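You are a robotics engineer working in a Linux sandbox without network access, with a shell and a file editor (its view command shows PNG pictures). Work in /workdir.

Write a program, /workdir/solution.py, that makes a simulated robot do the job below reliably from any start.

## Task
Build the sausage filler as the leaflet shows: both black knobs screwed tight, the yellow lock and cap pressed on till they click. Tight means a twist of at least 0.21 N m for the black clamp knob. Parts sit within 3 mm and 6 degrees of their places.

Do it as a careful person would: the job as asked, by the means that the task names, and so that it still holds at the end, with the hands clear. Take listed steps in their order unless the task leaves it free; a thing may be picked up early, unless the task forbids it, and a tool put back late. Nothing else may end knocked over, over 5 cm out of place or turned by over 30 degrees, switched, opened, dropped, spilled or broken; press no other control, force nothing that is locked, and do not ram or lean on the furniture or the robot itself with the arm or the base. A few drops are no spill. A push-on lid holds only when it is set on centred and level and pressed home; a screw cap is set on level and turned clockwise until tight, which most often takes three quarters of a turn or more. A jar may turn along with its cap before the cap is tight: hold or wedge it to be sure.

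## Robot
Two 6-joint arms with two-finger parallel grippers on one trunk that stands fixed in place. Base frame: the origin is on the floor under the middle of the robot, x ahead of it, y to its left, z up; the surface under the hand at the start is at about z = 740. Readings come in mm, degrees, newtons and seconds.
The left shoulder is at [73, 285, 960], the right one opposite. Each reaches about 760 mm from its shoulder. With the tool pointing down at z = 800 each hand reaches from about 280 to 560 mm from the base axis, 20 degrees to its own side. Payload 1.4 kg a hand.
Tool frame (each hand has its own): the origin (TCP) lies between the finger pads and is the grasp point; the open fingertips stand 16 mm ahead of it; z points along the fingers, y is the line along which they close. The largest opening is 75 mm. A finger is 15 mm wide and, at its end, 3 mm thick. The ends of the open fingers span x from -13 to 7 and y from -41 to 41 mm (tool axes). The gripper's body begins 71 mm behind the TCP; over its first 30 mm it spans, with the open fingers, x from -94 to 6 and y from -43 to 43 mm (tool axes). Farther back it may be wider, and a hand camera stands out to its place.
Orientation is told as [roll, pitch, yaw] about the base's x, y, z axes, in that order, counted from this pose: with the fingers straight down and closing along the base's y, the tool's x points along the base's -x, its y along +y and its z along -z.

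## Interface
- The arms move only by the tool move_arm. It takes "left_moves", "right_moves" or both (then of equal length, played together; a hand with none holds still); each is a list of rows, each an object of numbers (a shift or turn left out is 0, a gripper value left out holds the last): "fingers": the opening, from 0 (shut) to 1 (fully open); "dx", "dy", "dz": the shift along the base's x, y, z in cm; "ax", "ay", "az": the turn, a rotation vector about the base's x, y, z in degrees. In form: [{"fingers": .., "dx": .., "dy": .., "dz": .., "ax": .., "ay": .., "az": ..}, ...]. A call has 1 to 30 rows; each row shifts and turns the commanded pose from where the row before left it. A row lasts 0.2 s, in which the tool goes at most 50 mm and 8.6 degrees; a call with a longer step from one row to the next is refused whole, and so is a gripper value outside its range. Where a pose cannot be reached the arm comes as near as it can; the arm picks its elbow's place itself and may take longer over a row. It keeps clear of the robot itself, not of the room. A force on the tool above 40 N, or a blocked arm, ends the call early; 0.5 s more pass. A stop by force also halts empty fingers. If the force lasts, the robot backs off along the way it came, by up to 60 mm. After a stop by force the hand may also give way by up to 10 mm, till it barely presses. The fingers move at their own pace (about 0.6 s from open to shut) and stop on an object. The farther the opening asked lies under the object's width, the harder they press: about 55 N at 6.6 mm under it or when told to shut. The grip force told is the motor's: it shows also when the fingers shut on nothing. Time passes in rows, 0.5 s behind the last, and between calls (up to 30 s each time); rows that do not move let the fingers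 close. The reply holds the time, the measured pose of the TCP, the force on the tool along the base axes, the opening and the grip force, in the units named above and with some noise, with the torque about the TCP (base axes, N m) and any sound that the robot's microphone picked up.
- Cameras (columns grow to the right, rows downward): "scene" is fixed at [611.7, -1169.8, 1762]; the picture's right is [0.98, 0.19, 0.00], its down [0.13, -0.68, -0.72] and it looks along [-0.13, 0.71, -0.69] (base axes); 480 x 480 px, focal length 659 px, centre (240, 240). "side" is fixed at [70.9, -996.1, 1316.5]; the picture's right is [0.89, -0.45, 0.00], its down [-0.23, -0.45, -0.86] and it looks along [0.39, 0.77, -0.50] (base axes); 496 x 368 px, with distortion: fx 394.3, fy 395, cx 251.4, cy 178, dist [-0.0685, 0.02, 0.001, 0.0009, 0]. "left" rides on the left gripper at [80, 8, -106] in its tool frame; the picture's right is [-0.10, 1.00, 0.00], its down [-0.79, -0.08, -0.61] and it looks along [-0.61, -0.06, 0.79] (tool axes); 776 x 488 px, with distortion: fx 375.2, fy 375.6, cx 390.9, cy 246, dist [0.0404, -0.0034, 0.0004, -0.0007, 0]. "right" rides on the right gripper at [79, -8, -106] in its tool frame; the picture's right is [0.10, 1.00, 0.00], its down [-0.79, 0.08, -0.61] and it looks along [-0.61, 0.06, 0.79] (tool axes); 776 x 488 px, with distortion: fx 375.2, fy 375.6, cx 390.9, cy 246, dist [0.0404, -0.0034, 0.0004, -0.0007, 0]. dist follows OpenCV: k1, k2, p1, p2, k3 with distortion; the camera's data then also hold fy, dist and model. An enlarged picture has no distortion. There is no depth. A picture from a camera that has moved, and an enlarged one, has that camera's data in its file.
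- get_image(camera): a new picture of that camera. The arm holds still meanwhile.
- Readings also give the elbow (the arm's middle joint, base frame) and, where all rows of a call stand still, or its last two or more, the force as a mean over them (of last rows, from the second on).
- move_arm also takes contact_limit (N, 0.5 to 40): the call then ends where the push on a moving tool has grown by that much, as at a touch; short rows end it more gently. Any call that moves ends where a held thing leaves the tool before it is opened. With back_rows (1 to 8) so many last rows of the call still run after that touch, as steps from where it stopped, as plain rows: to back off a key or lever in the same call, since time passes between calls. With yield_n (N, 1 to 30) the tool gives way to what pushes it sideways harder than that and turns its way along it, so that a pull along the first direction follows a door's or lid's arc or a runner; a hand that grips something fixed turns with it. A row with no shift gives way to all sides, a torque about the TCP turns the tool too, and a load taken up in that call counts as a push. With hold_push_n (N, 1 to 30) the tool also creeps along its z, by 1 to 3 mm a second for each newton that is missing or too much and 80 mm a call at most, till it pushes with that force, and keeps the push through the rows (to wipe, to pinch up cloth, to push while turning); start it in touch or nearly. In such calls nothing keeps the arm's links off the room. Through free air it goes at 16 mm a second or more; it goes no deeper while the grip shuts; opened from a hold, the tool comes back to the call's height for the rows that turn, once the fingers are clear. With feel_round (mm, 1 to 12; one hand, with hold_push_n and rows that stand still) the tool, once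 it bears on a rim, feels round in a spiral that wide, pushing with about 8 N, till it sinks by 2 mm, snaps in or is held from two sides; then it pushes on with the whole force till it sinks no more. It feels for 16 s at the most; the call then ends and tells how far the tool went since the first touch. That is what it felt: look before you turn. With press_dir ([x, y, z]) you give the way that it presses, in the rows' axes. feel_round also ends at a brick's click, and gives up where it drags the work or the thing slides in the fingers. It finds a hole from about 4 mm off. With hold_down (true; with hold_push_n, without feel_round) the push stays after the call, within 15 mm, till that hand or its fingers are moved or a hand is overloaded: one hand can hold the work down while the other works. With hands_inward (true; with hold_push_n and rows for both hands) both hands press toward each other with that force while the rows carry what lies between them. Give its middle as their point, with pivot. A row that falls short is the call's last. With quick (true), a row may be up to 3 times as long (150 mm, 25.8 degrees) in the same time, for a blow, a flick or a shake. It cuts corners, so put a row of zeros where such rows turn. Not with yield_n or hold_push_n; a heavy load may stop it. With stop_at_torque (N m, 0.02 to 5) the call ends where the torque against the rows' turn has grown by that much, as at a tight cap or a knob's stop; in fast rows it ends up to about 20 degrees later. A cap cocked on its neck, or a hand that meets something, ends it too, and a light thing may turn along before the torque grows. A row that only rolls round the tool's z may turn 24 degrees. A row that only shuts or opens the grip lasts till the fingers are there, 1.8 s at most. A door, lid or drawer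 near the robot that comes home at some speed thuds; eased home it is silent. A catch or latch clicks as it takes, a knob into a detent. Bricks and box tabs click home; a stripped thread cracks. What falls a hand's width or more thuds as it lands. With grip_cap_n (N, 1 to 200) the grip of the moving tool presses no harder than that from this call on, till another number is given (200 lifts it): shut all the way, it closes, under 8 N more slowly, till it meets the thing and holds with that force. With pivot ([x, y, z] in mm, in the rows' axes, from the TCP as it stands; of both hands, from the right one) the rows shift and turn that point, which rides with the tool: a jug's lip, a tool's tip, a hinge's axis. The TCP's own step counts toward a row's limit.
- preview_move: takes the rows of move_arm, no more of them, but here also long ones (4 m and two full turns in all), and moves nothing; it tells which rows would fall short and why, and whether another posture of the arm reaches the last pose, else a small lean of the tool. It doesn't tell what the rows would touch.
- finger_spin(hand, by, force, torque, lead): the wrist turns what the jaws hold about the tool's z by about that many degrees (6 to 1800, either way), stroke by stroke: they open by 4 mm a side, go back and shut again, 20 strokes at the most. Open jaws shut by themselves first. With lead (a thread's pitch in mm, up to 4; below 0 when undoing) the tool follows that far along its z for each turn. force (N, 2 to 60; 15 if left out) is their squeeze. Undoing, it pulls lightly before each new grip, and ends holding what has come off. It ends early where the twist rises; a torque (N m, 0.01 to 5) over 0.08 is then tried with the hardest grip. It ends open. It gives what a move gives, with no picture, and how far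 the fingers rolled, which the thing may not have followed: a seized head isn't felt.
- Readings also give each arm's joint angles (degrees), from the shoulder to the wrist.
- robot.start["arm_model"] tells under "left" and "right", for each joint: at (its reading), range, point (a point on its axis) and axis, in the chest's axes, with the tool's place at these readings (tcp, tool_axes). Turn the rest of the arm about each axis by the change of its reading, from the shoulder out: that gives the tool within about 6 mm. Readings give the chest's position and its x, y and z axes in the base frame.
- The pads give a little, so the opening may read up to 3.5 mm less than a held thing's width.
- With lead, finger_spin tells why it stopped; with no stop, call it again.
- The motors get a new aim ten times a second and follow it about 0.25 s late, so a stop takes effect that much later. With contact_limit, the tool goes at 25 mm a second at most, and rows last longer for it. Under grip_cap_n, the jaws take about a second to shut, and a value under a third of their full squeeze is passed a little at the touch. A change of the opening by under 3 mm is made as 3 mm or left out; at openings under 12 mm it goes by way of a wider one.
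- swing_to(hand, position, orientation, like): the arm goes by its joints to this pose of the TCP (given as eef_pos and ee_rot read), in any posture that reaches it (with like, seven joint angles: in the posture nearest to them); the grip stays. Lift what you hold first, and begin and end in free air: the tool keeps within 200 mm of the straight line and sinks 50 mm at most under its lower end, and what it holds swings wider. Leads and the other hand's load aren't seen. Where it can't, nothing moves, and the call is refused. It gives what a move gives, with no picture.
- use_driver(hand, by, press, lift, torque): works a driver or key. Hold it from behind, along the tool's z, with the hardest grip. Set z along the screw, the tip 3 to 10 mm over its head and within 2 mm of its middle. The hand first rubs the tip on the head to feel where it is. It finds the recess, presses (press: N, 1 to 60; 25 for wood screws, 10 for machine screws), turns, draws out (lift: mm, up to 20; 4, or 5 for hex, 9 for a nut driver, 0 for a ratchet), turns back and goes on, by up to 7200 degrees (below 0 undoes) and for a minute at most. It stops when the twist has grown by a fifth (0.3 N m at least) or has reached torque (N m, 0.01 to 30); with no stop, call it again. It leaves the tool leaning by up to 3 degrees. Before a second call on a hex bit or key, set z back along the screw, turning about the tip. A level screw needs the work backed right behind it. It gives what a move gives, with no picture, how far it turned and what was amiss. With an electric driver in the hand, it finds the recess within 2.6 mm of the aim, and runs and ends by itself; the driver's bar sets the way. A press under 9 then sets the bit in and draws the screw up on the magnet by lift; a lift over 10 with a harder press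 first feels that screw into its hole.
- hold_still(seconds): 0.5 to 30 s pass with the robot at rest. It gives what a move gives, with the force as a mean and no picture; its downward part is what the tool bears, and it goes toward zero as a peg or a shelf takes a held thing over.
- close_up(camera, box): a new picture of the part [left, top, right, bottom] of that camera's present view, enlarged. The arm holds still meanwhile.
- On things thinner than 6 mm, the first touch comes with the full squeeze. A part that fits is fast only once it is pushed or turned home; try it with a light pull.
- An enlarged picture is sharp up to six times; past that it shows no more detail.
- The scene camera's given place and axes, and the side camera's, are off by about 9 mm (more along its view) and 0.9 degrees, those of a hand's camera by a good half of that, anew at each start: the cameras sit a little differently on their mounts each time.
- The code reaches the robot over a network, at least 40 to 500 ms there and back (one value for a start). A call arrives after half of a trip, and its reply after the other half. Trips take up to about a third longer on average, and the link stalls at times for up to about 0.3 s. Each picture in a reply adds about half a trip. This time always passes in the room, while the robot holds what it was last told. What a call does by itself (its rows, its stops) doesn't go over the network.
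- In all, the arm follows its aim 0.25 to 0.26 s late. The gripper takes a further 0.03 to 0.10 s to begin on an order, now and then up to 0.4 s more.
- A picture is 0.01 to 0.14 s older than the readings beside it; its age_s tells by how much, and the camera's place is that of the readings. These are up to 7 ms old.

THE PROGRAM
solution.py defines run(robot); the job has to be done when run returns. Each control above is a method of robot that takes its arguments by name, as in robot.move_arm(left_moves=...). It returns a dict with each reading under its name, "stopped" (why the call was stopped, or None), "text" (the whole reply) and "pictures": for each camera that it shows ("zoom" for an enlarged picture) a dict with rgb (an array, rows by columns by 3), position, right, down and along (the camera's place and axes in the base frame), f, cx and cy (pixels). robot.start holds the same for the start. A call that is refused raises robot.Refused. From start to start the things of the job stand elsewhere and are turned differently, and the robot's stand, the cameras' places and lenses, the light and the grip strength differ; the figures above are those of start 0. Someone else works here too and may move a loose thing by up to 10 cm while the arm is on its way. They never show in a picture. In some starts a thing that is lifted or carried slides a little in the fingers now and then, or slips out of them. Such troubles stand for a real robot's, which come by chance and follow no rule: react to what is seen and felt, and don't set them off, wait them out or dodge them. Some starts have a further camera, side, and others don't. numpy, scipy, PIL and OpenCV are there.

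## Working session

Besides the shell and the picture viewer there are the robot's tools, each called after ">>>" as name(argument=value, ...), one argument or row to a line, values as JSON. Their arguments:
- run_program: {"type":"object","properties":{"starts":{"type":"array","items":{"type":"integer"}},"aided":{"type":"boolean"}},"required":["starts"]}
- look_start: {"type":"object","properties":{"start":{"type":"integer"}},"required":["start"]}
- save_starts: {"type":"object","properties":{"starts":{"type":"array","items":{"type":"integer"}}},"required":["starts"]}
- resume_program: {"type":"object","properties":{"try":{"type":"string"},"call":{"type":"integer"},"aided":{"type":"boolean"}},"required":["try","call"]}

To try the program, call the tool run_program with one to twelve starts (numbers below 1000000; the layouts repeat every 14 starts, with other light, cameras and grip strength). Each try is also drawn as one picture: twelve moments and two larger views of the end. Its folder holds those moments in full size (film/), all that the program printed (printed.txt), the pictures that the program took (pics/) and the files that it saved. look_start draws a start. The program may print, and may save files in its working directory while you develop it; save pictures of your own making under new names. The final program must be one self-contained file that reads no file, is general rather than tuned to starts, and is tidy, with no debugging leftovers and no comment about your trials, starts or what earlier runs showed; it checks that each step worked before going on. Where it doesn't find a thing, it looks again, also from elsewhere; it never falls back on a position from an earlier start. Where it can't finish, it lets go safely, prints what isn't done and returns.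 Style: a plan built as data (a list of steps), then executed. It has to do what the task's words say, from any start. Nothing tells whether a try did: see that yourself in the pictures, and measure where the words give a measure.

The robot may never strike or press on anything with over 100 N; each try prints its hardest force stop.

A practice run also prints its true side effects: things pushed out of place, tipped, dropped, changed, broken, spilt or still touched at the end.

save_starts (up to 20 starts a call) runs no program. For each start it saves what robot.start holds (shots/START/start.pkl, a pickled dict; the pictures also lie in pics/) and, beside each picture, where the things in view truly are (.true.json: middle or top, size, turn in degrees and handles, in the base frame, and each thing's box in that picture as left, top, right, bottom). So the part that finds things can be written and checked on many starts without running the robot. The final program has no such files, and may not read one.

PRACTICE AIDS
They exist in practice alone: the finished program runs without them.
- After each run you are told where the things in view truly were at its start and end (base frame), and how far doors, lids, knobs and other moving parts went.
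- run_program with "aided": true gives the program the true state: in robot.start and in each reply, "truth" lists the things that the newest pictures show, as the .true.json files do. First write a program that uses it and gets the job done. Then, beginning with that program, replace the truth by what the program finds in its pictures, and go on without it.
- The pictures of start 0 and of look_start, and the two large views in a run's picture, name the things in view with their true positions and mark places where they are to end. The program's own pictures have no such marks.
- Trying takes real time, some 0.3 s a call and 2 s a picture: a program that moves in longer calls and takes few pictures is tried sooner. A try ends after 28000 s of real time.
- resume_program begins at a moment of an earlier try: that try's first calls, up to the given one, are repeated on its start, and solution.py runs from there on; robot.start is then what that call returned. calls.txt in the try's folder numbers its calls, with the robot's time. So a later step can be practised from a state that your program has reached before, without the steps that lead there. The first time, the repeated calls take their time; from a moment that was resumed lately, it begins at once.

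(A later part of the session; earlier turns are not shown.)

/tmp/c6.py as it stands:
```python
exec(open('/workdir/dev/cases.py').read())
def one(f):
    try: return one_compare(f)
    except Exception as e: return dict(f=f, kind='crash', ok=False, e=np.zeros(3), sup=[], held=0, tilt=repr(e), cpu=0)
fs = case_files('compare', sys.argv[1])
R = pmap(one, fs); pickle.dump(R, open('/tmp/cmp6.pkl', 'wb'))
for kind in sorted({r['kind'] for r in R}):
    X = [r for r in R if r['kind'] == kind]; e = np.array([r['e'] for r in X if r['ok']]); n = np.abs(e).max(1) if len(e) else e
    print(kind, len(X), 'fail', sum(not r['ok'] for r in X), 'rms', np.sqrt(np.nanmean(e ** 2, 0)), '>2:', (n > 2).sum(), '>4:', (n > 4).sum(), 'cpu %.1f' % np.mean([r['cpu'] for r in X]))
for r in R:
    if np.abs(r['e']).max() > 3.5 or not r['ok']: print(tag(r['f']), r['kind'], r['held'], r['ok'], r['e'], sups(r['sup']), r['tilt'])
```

```bash
cd /workdir; grep -n "ROUND" src/*.py; cat dev/off.py; cat dev/pick.py | head -40; sed -n 1,80p dev/mock.py
```

```text
src/c_parts.py:228:ROUND, FLAT = spins(24), np.eye(4)
src/c_parts.py:233:RING = Kind("blue ring", seal_shape(), "blue", FLAT, spins(1), ROUND,
src/c_parts.py:235:BARREL = Kind("barrel", barrel_shape(), "white", FLAT, spins(1), ROUND,
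src/c_parts.py:241:WASHER = Kind("washer", ring_shape(12, 4.45, 3.9), "white", FLAT, spins(1), ROUND,
src/c_parts.py:243:KNOB = Kind("black knob", ring_shape(15.05, 4.28, 16.9, 4.1), "black", FLAT, spins(1), ROUND,
src/c_parts.py:249:CAP = Kind("yellow cap", cap_shape(), "yellow", FLAT, spins(1), ROUND, upright_grips(9, 6.5, 18, 34, 16), 0.0)
src/e_arm.py:122:        if part.kind.symmetry is ROUND:
src/k_scene.py:6:GROUND = np.dstack([*np.meshgrid(*(low + CELL * np.arange(n) for low, n in zip(CORNER, CELLS))),
src/k_scene.py:27:        weight = (view.project(GROUND)[1] > 50) * (300 / np.linalg.norm(GROUND - view.eye, axis=2)) ** 3
src/k_scene.py:53:            best = (score[row, column], shift(*GROUND[row, column]) @ turn("z", yaw))
src/k_scene.py:107:    spots, counts = np.unique(np.round(GROUND[marks][:, :2] / 100) * 100, axis=0, return_counts=True)
src/k_scene.py:217:        reach = np.minimum(*(np.linalg.norm(GROUND[..., :2] - SHOULDER[:2] * (1, side), axis=2) for side in (1, -1)))
src/k_scene.py:218:        marks = (bare < 0.72) & (reach < 770) & (GROUND[..., 0] > 180) & morph(top, cv2.MORPH_ERODE, 5)
src/k_scene.py:250:        self.room = distance_map(top & ~wood & ~fixed & (GROUND[..., 0] > 175))
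src/l_planning.py:284:    spots = GROUND[(room > 30) & (GROUND[..., 0] > 240) & (GROUND[..., 0] < 660) & (np.abs(GROUND[..., 1]) < 600)]
src/m_skills.py:72:    if kind.symmetry is ROUND:
# offline helpers
import glob, json, pickle, os, sys, time
for f in sorted(glob.glob('/workdir/src/[a-y]_*.py')): exec(compile(open(f).read(),f,'exec'))
np.set_printoptions(precision=2, suppress=True, linewidth=170)
from PIL import Image
def loadpic(stem):
    p=json.load(open(stem+'.json')); p['rgb']=np.array(Image.open(stem+'.png').convert('RGB')); return p
def overlay(view,bodies,others=(),scale=1,rot=True,gain=1.0,box=None):
    im=cv2.resize(np.clip((np.exp(view.tone)-25)*float(gain),0,255).astype(np.uint8),None,fx=scale,fy=scale,interpolation=cv2.INTER_CUBIC)
    for b in bodies:
        t=Trace(view,b,(*bodies,*others))
        if len(t.contours)==0: continue
        for u,v in (t.project()[1]+0.5)*scale-0.5: cv2.circle(im,(int(u*16),int(v*16)),16,(0,255,0),-1,cv2.LINE_AA,4)
    if box is not None: im=im[int(box[1]*scale):int(box[3]*scale),int(box[0]*scale):int(box[2]*scale)]
    return im[::-1,::-1] if rot else im
def sheet(ims,cols=2,out='/tmp/m.png',scale=1):
    w=max(i.shape[1] for i in ims);h=max(i.shape[0] for i in ims)
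    W=Image.new('RGB',(w*cols,h*((len(ims)+cols-1)//cols)))
    for k,i in enumerate(ims): W.paste(Image.fromarray(np.ascontiguousarray(i)),((k%cols)*w,(k//cols)*h))
    if scale!=1: W=W.resize((int(W.width*scale),int(W.height*scale)),Image.LANCZOS)
    W.save(out)
def dimfit(make,d,keys,pairs,free,reaches=(2,1,0.6,0.4),others=()):
    """pairs: list of (view, body); all bodies get shape make(d); free: bodies with slack"""
    from scipy.optimize import least_squares
    for reach in reaches:
        sh=make(d); tr=[]
        for v,b in pairs:
            b.shape=sh; t=Trace(v,b,(b,*others)); t.eye=carry(inverse(b.at),v.eye); allc=sh.contours(t.eye)
            t.mask=v.sees(carry(b.at,allc[:,:3]),(b,*others))
            if t.mask.sum()<4: continue
            t.search(reach); _,miss,_,w=t.misfit(0.5*reach); _,px,_,n=t.project()
            t.n=n; t.e=px+n*(miss*t.scale)[:,None]; t.w=np.sqrt(w); tr.append(t)
        a0=[b.at for b in free]; x0=np.array([d[k] for k in keys],float); nf=6*len(free)
        sl=np.concatenate([b.slack for b in free])
        def res(x):
            for i,b in enumerate(free): b.at=nudged(a0[i],x[6*i:6*i+6])
            dd=dict(d); dd.update(zip(keys,x[nf:])); s=make(dd); r=[0.3*x[:nf]/sl,0.05*(x[nf:]-x0)]
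            for t in tr:
                c=s.contours(t.eye)
                if len(c)!=len(t.mask): r.append(np.zeros(len(t.w))); continue
                c=c[t.mask]
                r.append(t.w*((t.view.project(carry(t.body.at,c[:,:3]))[0]-t.e)*t.n).sum(1))
            return np.concatenate(r)
        s=least_squares(res,np.r_[np.zeros(nf),x0],loss='soft_l1',f_scale=0.7,diff_step=None,max_nfev=8); r=res(s.x)
        d.update(zip(keys,s.x[nf:].tolist()))
    for v,b in pairs: b.shape=make(d)
    print({k:round(d[k],2) for k in keys},'rms px %.2f'%np.sqrt(np.mean(r**2)))

def load_run(path):
    D=pickle.load(open(path+'/log.pkl','rb')); arms={}
    for l in D['log']:
        if l['h'] not in arms:
            a=arms[l['h']]=Arm.__new__(Arm); a.name=l['h']; a.side=1 if l['h']=='left' else -1; a.offsets=np.zeros(6); a.root=np.eye(4); a.mount=a.seen_mount=l['mount']; a.opening=l['opening']; a.held=None
    return D,arms
def mkview(arms,l):
    a=arms[l['h']]; a.sensed=l['sensed']; a.opening=l['opening']; return a.view(l['pic'])

def load_cal(st):
    D,arms=load_run(f'runs/012_start{st}'); c,B=pickle.load(open('dev/cal012.pkl','rb'))[st]
    for h,a in arms.items(): a.offsets,a.mount,a.root=c[h]
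    return D,arms,B

def load_survey(st):
    import glob as g
    D=pickle.load(open(g.glob(f'/workdir/runs/01[67]_start{st}/survey.pkl')[0],'rb')); arms={}
    for v in D['arms']:
        a=Arm.__new__(Arm); vars(a).update(v); a.push=np.zeros(6); arms[a.name]=a
    return arms,[(arms[h],q,p) for h,q,p in D['shots']],D['base']
LAYOUTS=pickle.load(open('/workdir/dev/layouts.pkl','rb'))
def nameof(t):
    if hasattr(t,'kind'): return t.kind.name
    for k,v in globals().items():
        if v is getattr(t,'shape',0): return k
    return type(t).__name__
def why(arm,joints,opening,obstacles,load=None):
    own = hand_skin(opening) if load is None else np.vstack([hand_skin(opening), load])
    L=link_points(arm,joints); P=np.vstack([carry(arm.tools(joints),own),L]); rest=np.r_[np.zeros(len(own)-len(HAND_MARGINS)),np.full(len(L),LINK_RADIUS+5)]
    R=[(t.gaps(P)-np.r_[HAND_MARGINS,rest],nameof(t)) for t in (Body(STAND,np.eye(4)),*obstacles)]+[(P[:,2]-TABLE-np.r_[TABLE_MARGINS,rest],'table')]
    g,n=min(R,key=lambda r:r[0].min()); k=g.argmin()
    return '%s %.1f at %s'%(n,g[k],own[k].round() if k<len(own) else 'link%d'%(k-len(own)))
import collections
def why_take(arms,S,part,rough=True,n=6):
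    C=collections.Counter()
    for arm in arms:
        grips=[g for g in part.kind.grips if rough or not g.rough]; src=part.at@part.kind.symmetry
        H=hold_costs(arm,[g.approach for g in grips],src,HOVER)
        for g,h in zip(grips,H):
            for k in np.flatnonzero(np.isfinite(h)):
                T=src[k]@g.approach
                if has_room(arm,T,g.opening,HOVER,S.obstacles()): C[arm.name,'ok' if can_take(arm,g,part,src[k],S.obstacles()) else 'swing','rough'*g.rough]+=1
                else:
                    J=arm.solve(np.array([shift(z=z)@T for z in spaced(0,HOVER,14)])); j=clearance(arm,J,g.opening,S.obstacles()).argmin()
                    C[arm.name,why(arm,J[j],g.opening,S.obstacles()).rsplit(' at',1)[0].rsplit(' ',1)[0]]+=1
    return C.most_common(12)
def why_seat(arms,S,part,seat,rise):
    C=collections.Counter()
    for arm in arms:
        grips=[g for g in part.kind.grips if not g.rough]; src=seat@part.kind.symmetry
        H=hold_costs(arm,[g.tool for g in grips],src,rise); ob=S.obstacles(part)
        for g,h in zip(grips,H):
            for k in np.flatnonzero(np.isfinite(h)):
                T=src[k]@g.tool
                if has_room(arm,T,freed(g),rise,ob): C[arm.name,'ok',round(180-lean(T))]+=1
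                else:
                    J=arm.solve(np.array([shift(z=z)@T for z in spaced(0,rise,14)])); j=clearance(arm,J,freed(g),ob).argmin()
                    C[arm.name,why(arm,J[j],freed(g),ob).rsplit(' at',1)[0].rsplit(' ',1)[0]]+=1
    return C.most_common(12)
def scatter(x,y,cols,title='',size=(420,330)):
    W,H=size; im=np.full((H,W,3),255,np.uint8); x=np.asarray(x,float); y=np.asarray(y,float)
    def ticks(v):
        lo,hi=v.min(),v.max(); hi=max(hi,lo+1e-3); s=10**np.floor(np.log10((hi-lo)/4)); s*=[k for k in (1,2,5,10) if (hi-lo)/(s*k)<=8][0]
        return np.floor(lo/s)*s,np.ceil(hi/s)*s,s
    x0,x1,xs=ticks(x); y0,y1,ys=ticks(y); X=lambda v:int(40+(v-x0)/(x1-x0)*(W-50)); Y=lambda v:int(H-22-(v-y0)/(y1-y0)*(H-40))
    for v in np.arange(x0,x1+xs/2,xs): cv2.line(im,(X(v),Y(y0)),(X(v),Y(y1)),(220,220,220)); cv2.putText(im,'%g'%round(v,3),(X(v)-10,H-6),0,.38,(0,0,0))
    for v in np.arange(y0,y1+ys/2,ys): cv2.line(im,(X(x0),Y(v)),(X(x1),Y(v)),(220,220,220)); cv2.putText(im,'%g'%round(v,3),(2,Y(v)+4),0,.38,(0,0,0))
    C=[(220,0,0),(255,160,0),(0,0,220),(0,190,220),(0,150,0),(150,0,150),(0,0,0),(130,130,130),(120,70,0),(255,0,255)]
    for a,b,c in zip(x,y,cols): cv2.circle(im,(X(a),Y(b)),2,C[int(c)%10],-1)
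    cv2.putText(im,title,(45,13),0,.45,(0,0,0)); return im
import pickle as _pk
def _named():
    g=globals(); d={k:v for k,v in g.items() if isinstance(v,(Kind,Shape)) or (isinstance(v,type) and v.__name__==k and k in('Arm','Scene','Part','Body','Boards','Move','Grip','Group','View','Shape','Step'))}
    d.update({'shape '+k:v.shape for k,v in list(d.items()) if isinstance(v,Kind)}); return d
def dump(obj,path):
    ids={id(v):k for k,v in _named().items()}
    class P(_pk.Pickler):
        def persistent_id(self,o): return ids.get(id(o))
    with open(path,'wb') as f: P(f).dump(obj)
def undump(path):
    d=_named()
    class U(_pk.Unpickler):
        def persistent_load(self,k): return d[k]
    with open(path,'rb') as f: return U(f).load()
# kinematic mock: python3 dev/mock.py [-v] layout[:seed] ...   (seed>0 scatters some parts)
exec(open('dev/off.py').read()); exec(open('dev/pick.py').read()); exec(open('dev/top.py').read())
import traceback
ATTEMPTS=2; V='-v' in sys.argv
class R: 
    class Refused(Exception): pass
class MockRig(Rig):
    def __init__(s,arms): s.arms,s.robot,s.clicked,s.rows,s.width=arms,R,False,0,0
    def put(s,arm,q):
        arm.sensed=arm.reading=q-arm.offsets; arm.aim=arm.sensed.copy(); arm.force=np.zeros(3); arm.torque=np.array([0,0,.5])
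        if arm.held: arm.held.at=arm.tool@arm.grip
    def follow(s,paths,pace=35.,rest=3,free=True,force=(0,0,0),**o):
        for arm,p in paths.items():
            assert np.isfinite(p).all(),'nan path'
            s.rows+=len(paced([arm.side],[p],pace)[0])+rest+3; s.put(arm,p[-1])
        if norm(force)>14: s.clicked=True
        if 'stop_at_torque' in o: s.strokes=getattr(s,'strokes',0)+1; return s.strokes%3>0
        return True
    def regain(s,arm): arm.astray=False
    def send(s,aims,rest=0,**o): return True
    def fingers(s,arm,gap,**o):
        s.rows+=6; arm.opening=gap if s.width is None else s.width; s.width=None; return True
    def look(s,*a): return None
class Mock(Builder):
    def __init__(s,arms,scene): s.rig=MockRig(arms); s.arms,s.scene,s.watcher,s.move,s.out=arms,scene,None,None,[]; s.rig.width=None; s.troubles=(Setback,)
    def survey(s,step): pass
    def look_round(s): pass
    def sight(s,*a): return True
    def sight_held(s,*a): return True
    def sight_work(s,*a): return True
    def compare(s,*a,**k): return True
    def left_at_work(s,*a): return None
    def inspect(s,arm,part,guesses): part.at=guesses[-1]; return True
    def overlook(s,arm):
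        s.scene.move_base(s.scene.base.at@nudged(np.eye(4),NOISE.normal(0,(5,5,0,0,0,4)))); s.note('@(%.0f,%.0f|%.0f)'%(*s.scene.base.at[:2,3],bearing(s.scene.base.at[:,0])))
        s.rig.put(arm,rest_posture(arm))
    def note(s,t):
        s.out.append(t)
        if V: print('   ',t,'cpu %.1f'%time.process_time(),flush=True)
    def take(s,part,move):
        f=s.rig.fingers; g=move.grip
        def fingers(arm,gap,**o):
            if gap==0 or (g.opening<g.width and gap==g.width+12): s.rig.width=g.width-1.5
            return f(arm,gap,**o)
        s.spread(move.arm,g.opening); s.rig.fingers=fingers
        try: return Builder.take(s,part,move)
        finally: del s.rig.fingers
    def lay_down(s,move,hold): s.note('park %s(%s %.1f)'%(move.arm.held.kind.name.split()[-1],move.arm.name[0],move.cost)); Builder.lay_down(s,move,hold)
    def insert(s,arm,step,seat):
        m=s.move; s.note('%s %s%.0f>%.0f c%.1f'%(step.kind.name.split()[-1],arm.name[0],180-lean(m.source@m.grip.tool),180-lean(m.goal@m.grip.tool),m.cost)); r=Builder.insert(s,arm,step,seat)
        if not s.watcher: s.note('NOWATCH')
        return r
    def pull(s,arm,tools,draw):
        s.note('pull %s %.0f'%(arm.name[0],norm((tools[-2]-tools[1])[:3,3]))); s.spread(arm,34); s.rig.width=7; Builder.pull(s,arm,tools,draw)
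    def come_over(s,arm,*a):
        r=Builder.come_over(s,arm,*a); return r
    def tighten(s,step):
        f=s.rig.fingers; knob=s.scene.part_on(step.seat)
        arm,tools=plan_strokes(s.arms,s.scene.base.at@knob.place,s.scene.obstacles(knob)); s.note('turn %s%d'%(arm.name[0],5*len(tools))); s.spread(arm,46)
        for a in s.arms:
            if a is not arm: s.spread(a,0)
        def fingers(arm,gap,**o):
            if gap==0: s.rig.width=28.5
            return f(arm,gap,**o)
        s.rig.fingers=fingers
        try: Builder.tighten(s,step)
        finally: del s.rig.fingers
_print=print
def print(*a,**k):
    if a and str(a[0]).startswith('Setback'):
        B.note('!!'+str(a[0])[8:].upper())
        if V: traceback.print_exc(limit=-3)
    else: _print(*a,**k)
def scatter_parts(S,rng):
    # a new layout in the same room: the base and the loose parts anywhere on the table within reach
    def fits(b,others,lim):
        r=min(norm(b.middle[:2]-(60,300*s)) for s in (1,-1))
        return r<lim and b.middle[0]>200 and on_map(S.room,b.skin).min()>12 and all(not (footprint(b,14)&footprint(o,0)).any() for o in others)
    done=[p for p in S.parts if p.kind.perch]
    for b in [S.base]+[p for p in S.parts if not p.kind.perch]:
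```

```bash
cd /workdir; cat /tmp/c6.out | tail -30; ps aux | grep -c "c6.py"; wc -l src/*.py; ls runs | tail -15
```

```text
4
   102 src/a_geometry.py
   173 src/b_shapes.py
   250 src/c_parts.py
   242 src/d_vision.py
   236 src/e_arm.py
    90 src/f_calibration.py
    82 src/i_rig.py
   113 src/j_survey.py
   262 src/k_scene.py
   528 src/l_planning.py
   786 src/m_skills.py
    59 src/n_plan.py
  2923 total
043_start41
044_start2
045_start2
046_start42
046_start43
046_start44
046_start45
046_start46
046_start48
046_start50
046_start51
046_start52
046_start53
046_start54
046_start55
```

```bash
cd /workdir; cat src/n_plan.py; cat src/m_skills.py
```

```text
# ---------------------------------------------------------------- the plan

@dataclass(eq=False)
class Step:
    """A step of the leaflet: a part and its seat on the base.

    Heights over the seat: where the part has to find its way into an opening (which a host may have), where it
    stops till it is pressed or screwed home, and how far it drops when the fingers cannot follow it down.
    """
    action: str
    kind: Kind = None
    seat: np.ndarray = None
    entries: tuple = ()
    hosts: tuple = ()
    stop: float = 0.0
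    drop: float = 0.0

    def __str__(self):
        return self.action.replace("_", " ") + (f" ({self.kind.name})" if self.kind else "")

    @property
    def release(self):
        return max(self.stop + self.drop, 2.5)


PLAN = [
    Step("survey"),
    Step("place_base"),
    Step("clear_bench"),
    Step("fit_part", NOZZLE, NOZZLE_SEAT, (44,)),
    Step("fit_part", LOCK, LOCK_SEAT, (7,), stop=2.0),
    Step("press", LOCK, LOCK_SEAT),
    Step("fit_part", RING, shift(z=CUP_FLOOR), (15.5,), drop=15.5),
    Step("fit_part", BARREL, shift(z=CUP_FLOOR + 4), (8,)),
    Step("fit_part", PISTON, shift(z=CUP_FLOOR + 4), (110,), (BARREL,)),
    Step("fit_part", BRIDGE, shift(z=169.2), (69, 43, 34), (PISTON, PISTON)),
    Step("fit_part", WASHER, shift(ROD_X, 0, 179), (24,)),
    Step("fit_part", WASHER, shift(-ROD_X, 0, 179), (24,)),
    Step("fit_part", KNOB, KNOB_SEATS[0], (20,), stop=8.0),
    Step("tighten", KNOB, KNOB_SEATS[0]),
    Step("fit_part", KNOB, KNOB_SEATS[1], (20,), stop=8.0),
    Step("tighten", KNOB, KNOB_SEATS[1]),
    Step("fit_part", WHEEL, shift(z=212), (26, 14), (PISTON, PISTON)),
    Step("fit_part", CAP, CAP_SEAT, (12,), (PISTON,), 3.0),
    Step("press", CAP, CAP_SEAT),
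    Step("rest"),
]


def run(robot):
    builder = Builder(robot)
    for k, step in enumerate(PLAN):
        if not builder.do(step):
            builder.give_up()
            print("Not done:", ", ".join(map(str, PLAN[k:])))
            return
    print("The sausage filler is built.")


# ---------------------------------------------------------------- looking closely

def refit(views, body, others, reach, guesses=(), level=False):
    """Corrects a body's pose, or one of some further guesses at it, that may be off by the reach.

    Gives the support of its edges, and their number.
    """
    view, tries = views[-1], []
    for guess in (body.at, *guesses):
        start = Body(body.shape, guess)
        ray = unit(start.middle - view.eye)
        for step in [np.zeros(3), *slide(view, start, others, reach)[:3]]:
            step = step - level * ray * step[2] * ray[2] / max(ray[2] ** 2, 0.3)
            trial = Body(body.shape, shift(*step) @ guess, body.slack)
            support, count = fit(views, [trial], others, (3, 1.5, 0.7, 0.5))[0]
            tries.append((support * count / (count + 12) - 0.006 * norm(trial.middle - body.middle), support, count, trial.at))
    _, support, count, body.at = max(tries, key=lambda item: item[0])
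    return support, count


def refit_work(view, work, others, reach, least=0.55):
    """Corrects the pose of the work if a view gives it at least that much support; a poor fit is tried farther off."""
    moved, ray = copy.copy(work), unit(work.middle - view.eye)
    support, count = refit([view], moved, others, reach)
    if support < 0.68 and count > 100:
        guesses = [shift(*away * ray) @ at for at in (work.at, moved.at) for away in (-10, 10)]
        support, count = refit([view], moved, others, 22, [work.at, *guesses])
    if support > least and count > 100:
        work.at = moved.at
    return work.at is moved.at


def reconciled(part, seen, own, other):
    """Shifts of the work, each with a pose of the part, that may square two cameras' views of it.

    The other camera has seen it elsewhere. Each is least sure along its own line of sight.
    """
    step = seen.middle - part.middle
    at = shift(*-step) @ seen.at if norm(between(part.at, seen.at)[3:5]) > 2.5 else part.at
    across, aside = (way - other * (way @ other) for way in (step, own))
    found = [0 * step]
    for gap in (own * (across @ aside) / (aside @ aside + 0.05), step, across, across - 3.5 * other, across + 3.5 * other):
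        if all(norm(gap - old) > 1.5 for old in found):
            found.append(gap)
    return [(-gap, at) for gap in found] + [(0 * step, shift(*step) @ at)] * (norm(step) > 1.5)


def seen_from_afar(views, arm, part, former, others):
    """Where the other hand's views may show a part by the work.

    If it does not fit well nearby, it is also sought farther off, as it stood before the last look, slid and leaning.
    """
    swings = arm.tool @ PIVOTS @ inverse(arm.tool) if part is arm.held and part.shape.reach > 40 else PIVOTS[:0]
    near, far = (Body(part.shape, part.at, (2, 2, 2, 1, 1, 1)) for _ in range(2))
    if refit(views, near, others, 9, swings @ part.at)[0] > 0.7:
        return [near]
    slid = [at @ shift(x) for x in (-16, 16) for at in swings @ part.at if part.kind is BRIDGE]
    leaning_poses = [part.at @ spin @ turn("x", 6) @ inverse(spin) for spin in spins(8)]
    refit(views, far, others, 26, [former, *swings @ former, *swings @ part.at, *slid, *leaning_poses])
    return [near, far][:1 + (norm(between(near.at, far.at)[:5]) > 2)]


def borne_out(support, count):
    """Whether so much support of so many edges is more than chance would give."""
    return support > 0.33 + 12 / (count + 18)


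def nearest_turn(kind, at, wanted):
    """Of the poses that look like this one, the one that is turned most like the wanted one."""
    if kind.symmetry is ROUND:
        return at @ turn("z", bearing((inverse(at) @ wanted)[:, 0]))
    return min(at @ kind.symmetry, key=lambda other: norm(between(other, wanted)[3:]))


def grips_well(arm, grip):
    return abs(arm.opening - grip.width + 1.5) < 4


def headway(part, grip):
    """How far a hand has to rise from a part to be clear of it."""
    return max(30, part.skin[:, 2].max() + 15 - (part.at @ grip.tool)[2, 3])


def sits_well(offset, step):
    """Whether a part that far from its seat lies on it, or only as far over it as a later push or turn will take it."""
    upright = norm(offset[3:5]) < (3 if step.drop else 5.5) and abs(offset[5]) * (step.kind is WHEEL) < 4.5
    return upright and norm(offset[:2]) < 5 and -3 < offset[2] < step.stop + 3


def box(body, margin):
    return carry(body.at, around(body.shape.middle, (body.shape.high - body.shape.low) / 2 + margin))


# ---------------------------------------------------------------- the work

ATTEMPTS = 6
# How a part may swing about the pads that hold it.
PIVOTS = np.array([shift(z=10) @ turn("y", swing) @ shift(z=-10) for swing in (-10, -5, 5, 10)])
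# The flange's way into its slot: x, y and height from the slot's mouth, its roll, and the force on it.
SIDLE = ((6, -2.8, 6, 8, None), (6, -2.8, -3, 8, (0, 0, -0.5)), (6, 1, -3, 8, (0, 2, -1)), (-5, 1, -5, 8, (-4, 1.5, -1)),
         (-3, 0.5, -11, 5, (-2.5, 0.5, -1.5)), (0, 0, -16, 0, (0, 0, -0.5)))


class Builder:
    """Does the steps of the plan."""

    def __init__(self, robot):
        self.rig, self.scene, self.watcher, self.move = Rig(robot), None, None, None
        self.arms, self.troubled = self.rig.arms, False
        self.troubles = Setback, robot.Refused, ValueError, cv2.error

    def do(self, step):
        """Does a step; after a setback it backs out, looks round and tries again. Tells whether it is done."""
        for attempt in range(ATTEMPTS):
            try:
                self.troubled = attempt > 0
                if self.troubled:
                    self.back_out()
                    self.look_round()
                getattr(self, step.action)(step)
                return True
            except self.troubles as setback:
                print(f"Setback: {setback}.")
        return False

    def back_out(self):
        """Lifts both hands clear, puts back what they hold and brings them to rest."""
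        for arm in self.arms:
            move = self.move if arm.held else None
            if move and not grips_well(arm, move.grip):
                arm.held = None
            self.rig.follow({arm: np.array([arm.joints] * 2)}, free=False)
            if not arm.held and arm.opening > 4:
                self.rig.fingers(arm, freed(move.grip) if move else arm.opening + 8)
            self.rise(arm, 130 if arm.held else np.clip(TABLE + 290 - arm.tool[2, 3], 0, 60))
        if any(arm.held for arm in self.arms):
            self.move.grip.cost += 1
            self.lay_down(replace(self.move, goal=self.move.source), self.move.grip.approach)
        self.rest()

    def rest(self, step=None):
        """Brings both hands up and away from the work."""
        arm = self.rig.other(self.watcher or self.arms[0])
        if self.scene:
            self.travel(arm, rest_posture(arm))

    def give_up(self):
        """Puts down what the hands hold and brings them clear, as far as that can be done."""
        for _ in range(3):
            with contextlib.suppress(*self.troubles):
                return self.back_out()

    # ---- getting about

    def drive(self, arm, goal):
        """Brings an arm to these joint angles round all that is in its way. Tells whether there is such a way."""
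        for margin, pace in ((16, 26 if arm.held else 34), (4, 14)):
            way = route(arm, goal, [*self.scene.obstacles(arm.held), Limb(self.rig.other(arm))], margin)
            if way and not self.rig.follow({arm: joined(*way)}, pace):
                raise Setback(f"the {arm.name} hand was stopped on its way")
            if way:
                self.rig.regain(arm)
                return True
        return False

    def retire(self, arm):
        return np.abs(arm.joints - rest_posture(arm)).max() < 5 or self.drive(arm, rest_posture(arm))

    def travel(self, arm, goal):
        """Brings an arm to these joint angles, the other one out of its way first."""
        other, self.watcher = self.rig.other(arm), None
        if not self.retire(other) and not (self.retire(arm) and self.retire(other)):
            raise Setback(f"there is no free way for the {other.name} hand")
        if np.abs(arm.joints - goal).max() > 0.5 and not self.drive(arm, goal):
            if not (self.retire(arm) and self.drive(arm, goal)):
                raise Setback(f"there is no free way for the {arm.name} hand")

    def spread(self, arm, gap):
        """Sets the gap of the empty fingers, after drawing back if they lack the room."""
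        if abs(gap - arm.opening) > 3:
            if min(clearance(arm, arm.joints, opening, self.scene.obstacles())[0]
                   for opening in np.linspace(arm.opening, gap, 8)) < 8:
                self.travel(arm, rest_posture(arm))
            self.rig.fingers(arm, gap)

    def glide(self, arm, tool, pace=10.0, **options):
        """Moves the tool along a straight line. Tells whether the move ran to its end."""
        return self.rig.follow({arm: arm.reach(straight(arm.tool, tool))}, pace, **options)

    def rise(self, arm, height, pace=10.0):
        """Moves the tool straight up, or down, as far as the arm allows."""
        path = arm.solve(np.array([shift(z=z) @ arm.tool for z in np.linspace(0, height, int(abs(height) / 5) + 2)]))
        path = path[np.minimum.accumulate(headroom(path)) > min(headroom(path[0]) - 0.5, 1)]
        return len(path) < 2 or self.rig.follow({arm: path}, pace, free=False)

    def settle(self, arm, tool, point, tolerance, tries=6, free=True):
        """Corrects the joints' stick and slip till a point of the tool would meet its goal by the shoulder's lift alone.

        The wrist, whose steps are the finest, stands in for the other joints where it can.
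        """
        for _ in range(tries):
            rates, wanted = arm.rates(arm.joints, point), arm.reach(tool) - arm.joints
            for idle in ([0, 2, 5], [0, 2], [0], [2], []):
                moves = wanted.copy()
                moves[idle] = 0
                moves[[1, 3, 4]] += np.linalg.solve(rates[[1, 3, 4]].T, (wanted - moves) @ rates)
                twist = between(arm.tools(arm.joints + moves), tool)[3:]
                if norm(twist[:2]) < 1.2 and abs(twist[2]) < 0.8:
                    break
            moves[1] *= abs(moves[1] * rates[1, 2]) > 1.8
            if not moves[[0, 1, 2, 5]].any() and norm(moves @ rates) < tolerance:
                return
            if not self.rig.follow({arm: arm.joints + [0 * moves, moves]}, 5, free=free) or norm(arm.force) > 25:
                raise Setback(f"the {arm.name} hand meets something")

    def dipped(self, arm, joints, point, depth):
        """The joints after the shoulder alone has lowered a point of the tool by that much."""
        return joints - (0, depth / arm.rates(joints, point)[1, 2], 0, 0, 0, 0)

    # ---- seeing

    def survey(self, step):
        """Learns the arms' errors and finds all things."""
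        for arm in self.arms:
            if arm.opening < WIDEST - 3:
                self.rig.fingers(arm, WIDEST)
        measure_cameras(self.rig)
        shots = sweep(self.rig)
        scene = Scene(calibrate_on_base(self.rig, spot_base(shots)[:2, 3]))
        scene.take_in(shots)
        self.scene = scene

    def look_round(self):
        """Finds the base and the loose parts anew."""
        scene = self.scene
        if scene:
            for arm in self.arms:
                self.spread(arm, 0)
            top = max(body.skin[:, 2].max() for body in (scene.base, *scene.parts))
            shots = sweep(self.rig, CHANCE.uniform(-10, 10), top + 47)
            scene.move_base(spot_base(shots, scene.work() if scene.built else None))
            scene.take_in(shots)

    def overlook(self, arm):
        """Finds the base anew from above, near where it is taken to be."""
        middle = carry(self.scene.base.at, (0, 0, 50))
        choices = vantages(arm, middle, (280, 450), (-15, 35))
        choices = choices[arm.tools(choices)[:, 2, 3] > 1000]
        for goal in choices[np.argsort(strain(arm, choices))[:30:10]]:
            self.travel(arm, goal)
            view = self.rig.look(arm)
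            support, camera = sight_base(view, middle[:2], self.scene.work())
            if support > 0.7:
                return self.scene.move_base(levelled(view.camera.at @ inverse(camera)))
        raise Setback("the base is not where it was")

    def sight(self, arm, part, reach):
        """Corrects a lying part's pose by a close view. Tells whether it is there."""
        view = self.rig.look(arm, box(part, reach))
        ray = unit(part.middle - view.eye)
        unsure = reach > 10 and ray[2] > -0.6 and part.kind is not PISTON
        guesses = [shift(*away * ray[:2]) @ part.at for away in (-14, -7, 7, 14) if unsure]
        if part.kind is LOCK and reach > 10:
            guesses += [at @ shift(z=20) @ turn("y", 180) for at in (part.at, *guesses)]
        seen, others = Body(part.shape, part.at, (4, 4, 2, 0.06, 0.06, 8)), self.scene.bodies(part)
< truncated lines 327-578 >
...  self.glide(arm, arm.tool, free=False)
        holds_rod = arm.opening > ROD_RADIUS
        self.rig.fingers(arm, 34)
        gaps = [((arm.tool if holds_rod else reached) - tool)[:2, 3] for tool in tools[1:-1]]
        self.scene.move_base(min(((norm(gap), shift(*gap) @ at) for gap, at in zip(gaps, draw.poses)), key=lambda item: item[0])[1])
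        if holds_rod:
            self.glide(arm, arm.tool @ inverse(tools[-2]) @ tools[-1], 8)
        self.rise(arm, 120, 20)
        self.overlook(arm)

    # ---- fitting

    def tool_for(self, arm, seat, height):
        return self.scene.base.at @ shift(z=height) @ seat @ inverse(arm.grip)

    def offset(self, part, seat):
        """Where a part is from its seat, in the base's axes."""
        return between(seat, inverse(self.scene.base.at) @ part.at)

    def hover(self, arm, seat, entry, tolerance, free):
        """Holds a part just over an opening, such that the shoulder alone would lower it in."""
        mouth, point = arm.reach(self.tool_for(arm, seat, entry - 0.5)), arm.grip[:3, 3]
        self.settle(arm, arm.tools(self.dipped(arm, mouth, point, -4)), point, tolerance, 5 if free else 2, free)

    def dip(self, arm, seat, height):
        """Brings the held part to that height by the shoulder alone; the other joints stay stuck where they are."""
        goal = self.dipped(arm, arm.joints, arm.grip[:3, 3], self.offset(arm.held, seat)[2] - height)
        self.rig.follow({arm: np.array([arm.joints, goal])}, 2, free=False)

    def sidle(self, arm, seat, entry, attempt):
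        """Sets a corner of the nozzle's flange between the slot's lips, and slides it along the back wall till it drops in.

        Tells whether the hand has the room for that, from one side or the other.
        """
        axes, obstacles = self.scene.base.at[:3, :3], self.scene.obstacles(arm.held)
        first = np.sign((arm.shoulder - arm.held.middle) @ axes[:, 0]) * (-1) ** attempt
        for side in (first, -first):
            tools = [self.tool_for(arm, shift(side * x, y) @ seat @ turn("z", side * roll), entry + z) for x, y, z, roll, _ in SIDLE]
            joints = arm.solve(np.array(tools))
            if headroom(joints).min() > 1 and clearance(arm, joints, arm.opening, obstacles).min() > -4:
                self.glide(arm, tools[0], 4)
                self.settle(arm, tools[0], arm.grip[:3, 3], 1.0)
                for tool, (*_, push) in zip(tools[1:], SIDLE[1:]):
                    self.glide(arm, tool, 2, free=False, force=axes @ np.multiply(push, (side, 1, 1)))
                return True
        return False

    def stir(self, arm, seat):
        """Leads the held part round in a small spiral while it bears lightly on a rim; the wheel is also turned to and fro."""
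        ways = np.linspace(0.3, 1, 26)[:, None] * spins(9)[np.arange(26) % 9, :3, 0]
        ways[-1] = 0
        height, twist = self.offset(arm.held, seat)[2] - 1, 12 * (arm.held.kind is WHEEL)
        path = arm.reach(np.array([shift(*1.5 * way) @ self.tool_for(arm, seat @ turn("z", twist * way[0]), height) for way in ways]))
        self.rig.send({arm: arm.aims(path, 1.8 * ways - 2.5 * UP)}, 3)

    def engage(self, arm, seat, entry, depth, host, free):
        """Sets the held part into an opening that begins at the entry's height; tries anew where it lands on the rim.

        Gives the seat, moved to where the host has the opening.
        """
        part, spot, aim = arm.held, seat[:3, 3] + entry * UP, seat
        inside, play = (depth + 2.8, 4) if depth < entry else (depth + 1.5, 1.3)
        for attempt in range(14):
            self.hover(arm, aim, entry, 2.0, free)
            if attempt % 4 == 3:
                self.watch(arm, spot, entry)
            if not self.compare(arm, part, spot, host):
                self.watch(arm, spot, entry)
                if not self.compare(arm, part, spot, host):
                    raise Setback(f"the {part.kind.name} cannot be made out over the base")
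            change = host.seat @ inverse(host.place) if host else np.eye(4)
            aim = nudged(seat, (*(carry(change, spot) - spot)[:2], 0, 0, 0, bearing(change[:, 0]) * (part.kind is WHEEL)))
            if part.kind is not NOZZLE or not self.sidle(arm, aim, entry, attempt):
                scatter = CHANCE.normal(0, min(0.12 * attempt, 0.7) * (depth < entry), 2)
                self.hover(arm, shift(*scatter) @ aim, entry, 0.6, free)
                self.dip(arm, aim, depth)
                if self.offset(part, aim)[2] > inside and depth < entry:
                    self.stir(arm, aim)
                if self.offset(part, aim)[2] > inside:
                    self.dip(arm, aim, depth)
            offset = self.offset(part, aim)
            if offset[2] < inside and norm(offset[:2]) < play:
                return aim
            self.dip(arm, aim, entry + 5)
        raise Setback(f"the {part.kind.name} does not go in")

    def lower(self, arm, seat, height):
        """Slides the engaged part down to that height, a short way at a time. Tells whether it got near."""
        push, offset = 0, self.offset(arm.held, seat)
        while offset[2] > height + 2 and push < 10:
            aside, before = self.scene.base.at[:3, :2] @ offset[:2], offset[2]
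            self.glide(arm, shift(*aside / 2) @ self.tool_for(arm, seat, max(height, before - 14)), 5,
                       free=False, force=-push * UP)
            offset = self.offset(arm.held, seat)
            push += 3 * (offset[2] > before - 4)
        return offset[2] < height + 6

    def insert(self, arm, step, seat):
        """Lowers the held part onto its seat through the openings that it has yet to pass. Tells whether it got there."""
        def before(entry):
            return self.offset(arm.held, seat)[2] > entry - 3.5

        if before(step.entries[0]):
            self.compare(arm, arm.held, seat[:3, 3] + step.entries[0] * UP)
            self.glide(arm, self.tool_for(arm, seat, step.entries[0] + 4), 4)
        for entry, after, host in zip(step.entries, (*step.entries[1:], None), (*step.hosts, None, None)):
            floor = after + 3 if after else step.stop + step.drop
            host = next((part for part in self.scene.built if part.kind is host), None)
            aim = self.engage(arm, seat, entry, max(entry - 6, floor), host, entry == step.entries[0]) if before(entry) else seat
            if not self.lower(arm, aim, floor):
                return False
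        if step.kind is WHEEL:
            self.square_up(arm, seat, host)
        return True

    def square_up(self, arm, seat, piston):
        """Turns the wheel to and fro by its play on the spindle, so that both end square to the base."""
        for yaw in (6, -6, 0):
            self.glide(arm, self.tool_for(arm, seat @ turn("z", yaw), 1), 8, free=False)
        piston.seat = piston.place

    def left_at_work(self, step):
        """Looks whether a part that is missed, or was last seen there, lies at the step's seat. Gives it and a move for it."""
        scene, stage = self.scene, staged(step, self.scene.base.at)
        near = [part for part in scene.lying(step.kind) if part.middle[2] > TABLE + 25 and scene.base.gaps(part.skin).min() < 60]
        if not self.troubled or not near and not scene.lacks(step.kind):
            return None
        scene.parts = [part for part in scene.parts if part not in near]
        part = Part(step.kind, stage.seat)
        move = plan_move(self.arms, part, stage.seat, stage.rise, *[scene.obstacles()] * 2)
        if not move:
            return None
        arm, part.at = move.arm, move.goal
        self.spread(arm, freed(move.grip))
        self.travel(arm, arm.reach(shift(z=headway(part, move.grip)) @ move.goal @ move.grip.tool))
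        self.watch(arm, step.seat[:3, 3] + step.entries[0] * UP, stage.rise)
        if self.inspect(arm, part, [*(other.at for other in near), move.goal, shift(z=-step.release) @ move.goal]):
            view = self.rig.look(arm)
            if judge(view, hue_mask(view, part.kind.hue), part.kind, part.at, [*arm.hand(), *scene.bodies()], 2.5)[0] > 0.4:
                scene.parts.append(part)
                return part, move
        return None

    def bring(self, step):
        """Fetches a part and holds it over its seat. Gives it and its move."""
        move = self.fetch(step)
        arm, self.rig.clicked = move.arm, False
        self.travel(arm, arm.reach(shift(z=step.entries[0] + 14 - step.release) @ move.goal @ inverse(arm.grip)))
        self.sight_held(arm, 8)
        self.watch(arm, step.seat[:3, 3] + step.entries[0] * UP, step.entries[0] + 14)
        return arm.held, move

    def fit_part(self, step):
        """Sets a part on its seat, and mends that as long as it does not sit well."""
        part, move = self.left_at_work(step) or self.bring(step)
        arm, top = move.arm, step.entries[0] + 14
        seat = nearest_turn(step.kind, step.seat, inverse(self.scene.base.at) @ move.goal)
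        for _ in range(4):
            if arm.held and not self.insert(arm, step, seat):
                self.rise(arm, top - self.offset(part, seat)[2], 6)
                continue
            if arm.held:
                self.let_go(arm, move.grip, headway(part, move.grip))
            if not self.inspect(arm, part, [part.at, self.scene.base.at @ seat]):
                raise Setback(f"the {part.kind.name} is not to be seen on its seat")
            if part.kind is PISTON:
                self.sight_square(arm, part)
            offset = self.offset(part, seat)
            if sits_well(offset, step):
                part.place, part.seat = seat, nudged(seat, offset * (0, 0, step.stop > 0, 0, 0, part.kind is PISTON))
                return
            if step.kind is RING:
                arm = self.nudge(part, seat)
            else:
                wedged = norm(offset[:2]) < 8 and offset[2] < step.entries[0] - 10
                axis = (part.at @ inverse(self.scene.base.at @ seat))[:3, 2]
                self.glide(arm, shift(*headway(part, move.grip) * axis) @ part.at @ move.grip.tool, 6)
                self.grasp(arm, part, replace(move.grip, skew=None), 6 if wedged else top - offset[2])
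        raise Setback(f"the {part.kind.name} does not sit well")

    def nudge(self, ring, seat):
        """Pushes a ring that hangs on the cup's ledge from within towards its low side. Gives the arm that did it."""
        way, floor = unit(ring.at[:3, 2] * (1, 1, 0)), carry(self.scene.base.at, seat[:3, 3])
        arm, tool = plan_press(self.arms, floor + 2 * UP + 6 * way, self.scene.obstacles(ring), 36)
        tool = shift(*-2 * UP - 6 * way) @ self.come_over(arm, tool, 36, 30)
        self.glide(arm, tool, 4, free=False, force=-1.5 * UP)
        self.glide(arm, shift(*(15 - 6 * abs(way @ tool[:3, 1])) * way) @ tool, 2, free=False, force=2 * way - 1.5 * UP)
        self.glide(arm, tool, 3, free=False)
        self.rise(arm, 45)
        self.watch(arm, seat[:3, 3], 0)
        return arm

    def inspect(self, arm, part, guesses):
        """Finds a part that was let go at the work, at one of these poses. Tells whether it was made out."""
        for part.at in guesses[::-1]:
            spot = carry(inverse(self.scene.base.at) @ part.at, part.shape.middle)
            if self.compare(arm, part, spot + part.shape.middle[2] * (part.kind is not NOZZLE) * UP):
                return True
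        return False

    # ---- pressing and screwing

    def come_over(self, arm, tool, gap, height):
        """Brings the empty hand to that height over a pose at the work. Gives that pose as the hand then sees it."""
        on_base = inverse(self.scene.base.at) @ tool
        self.spread(arm, gap)
        self.travel(arm, arm.reach(shift(z=height) @ tool))
        self.sight_work(arm)
        return self.scene.base.at @ on_base

    def press(self, step):
        """Presses a part home with the shut fingertips, harder and harder till it clicks."""
        part = self.scene.part_on(step.seat)
        arm, tool = plan_press(self.arms, carry(part.at, (0, 0, part.shape.high[2])), self.scene.obstacles(part))
        tool = self.come_over(arm, tool, 0, 15)
        self.settle(arm, shift(z=5) @ tool, np.array([0, 0, 16.0]), 1.0)
        self.glide(arm, shift(z=-1) @ tool, 2, free=False)
        home = shift(z=-self.offset(part, part.place)[2]) @ tool
        for force in (8, 15, 22, 29, 36, 44):
            if self.rig.clicked or not self.glide(arm, home, 2, rest=4, free=False, force=-force * UP):
                break
        self.glide(arm, arm.tool, rest=5, free=False)
        self.rise(arm, 25)
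        if not self.rig.clicked:
            raise Setback(f"the {part.kind.name} has not clicked")
        part.seat = part.place

    def tighten(self, step):
        """Screws a knob down stroke by stroke till the twist shows that it is tight."""
        scene, rig, knob = self.scene, self.rig, self.scene.part_on(step.seat)
        arm, tools = plan_strokes(self.arms, scene.base.at @ knob.place, scene.obstacles(knob))
        middle = len(tools) // 2
        tools = self.come_over(arm, tools[middle], 46, 26) @ inverse(tools[middle]) @ tools
        self.glide(arm, tools[middle], 6)

        def swing_to(last):
            first = np.argmin([norm(between(arm.tool, tool)) for tool in tools])
            passed = np.linspace(first, last, abs(last - first) + 1).astype(int)
            rig.follow({arm: np.vstack([arm.joints, arm.reach(tools[passed])])}, 48)

        for _ in range(13 * 72 // (len(tools) - 3)):
            swing_to(0)
            self.settle(arm, tools[0], np.array([0, 0, 10.0]), 1.5, 3)
            rig.fingers(arm, 0)
            if abs(arm.opening - 28.5) > 4:
                raise Setback("the fingers missed the knob")
            rig.follow({arm: arm.reach(tools[:3])}, 30, 1, free=False, force=-1.5 * UP)
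            loose = arm.torque[2] < 0.3 and rig.follow({arm: arm.reach(tools[2:-3])}, 44, 1, free=False, force=-1.5 * UP,
                                                       stop_at_torque=0.22)
            tight = (not loose or arm.torque[2] > 0.3) and self.wring(arm, scene.base.at @ knob.place)
            self.glide(arm, arm.tool, free=False)
            rig.fingers(arm, 44)
            if tight:
                swing_to(middle)
                self.rise(arm, 26)
                knob.seat = knob.place
                return
        raise Setback("the knob does not get tight")

    def wring(self, arm, axis):
        """Turns on a little about an upright axis. Tells whether the twist rose to that of a tight knob."""
        start, twists = inverse(axis) @ arm.tool, []
        for angle in np.arange(2, 15, 2):
            self.rig.send({arm: arm.aims(arm.reach([axis @ turn("z", -angle) @ start]))}, 3)
            twists.append(arm.torque[2])
            if min(twists[-2:]) > 0.42:
                break
        return np.sort(twists)[-2:].mean() > 0.33
```

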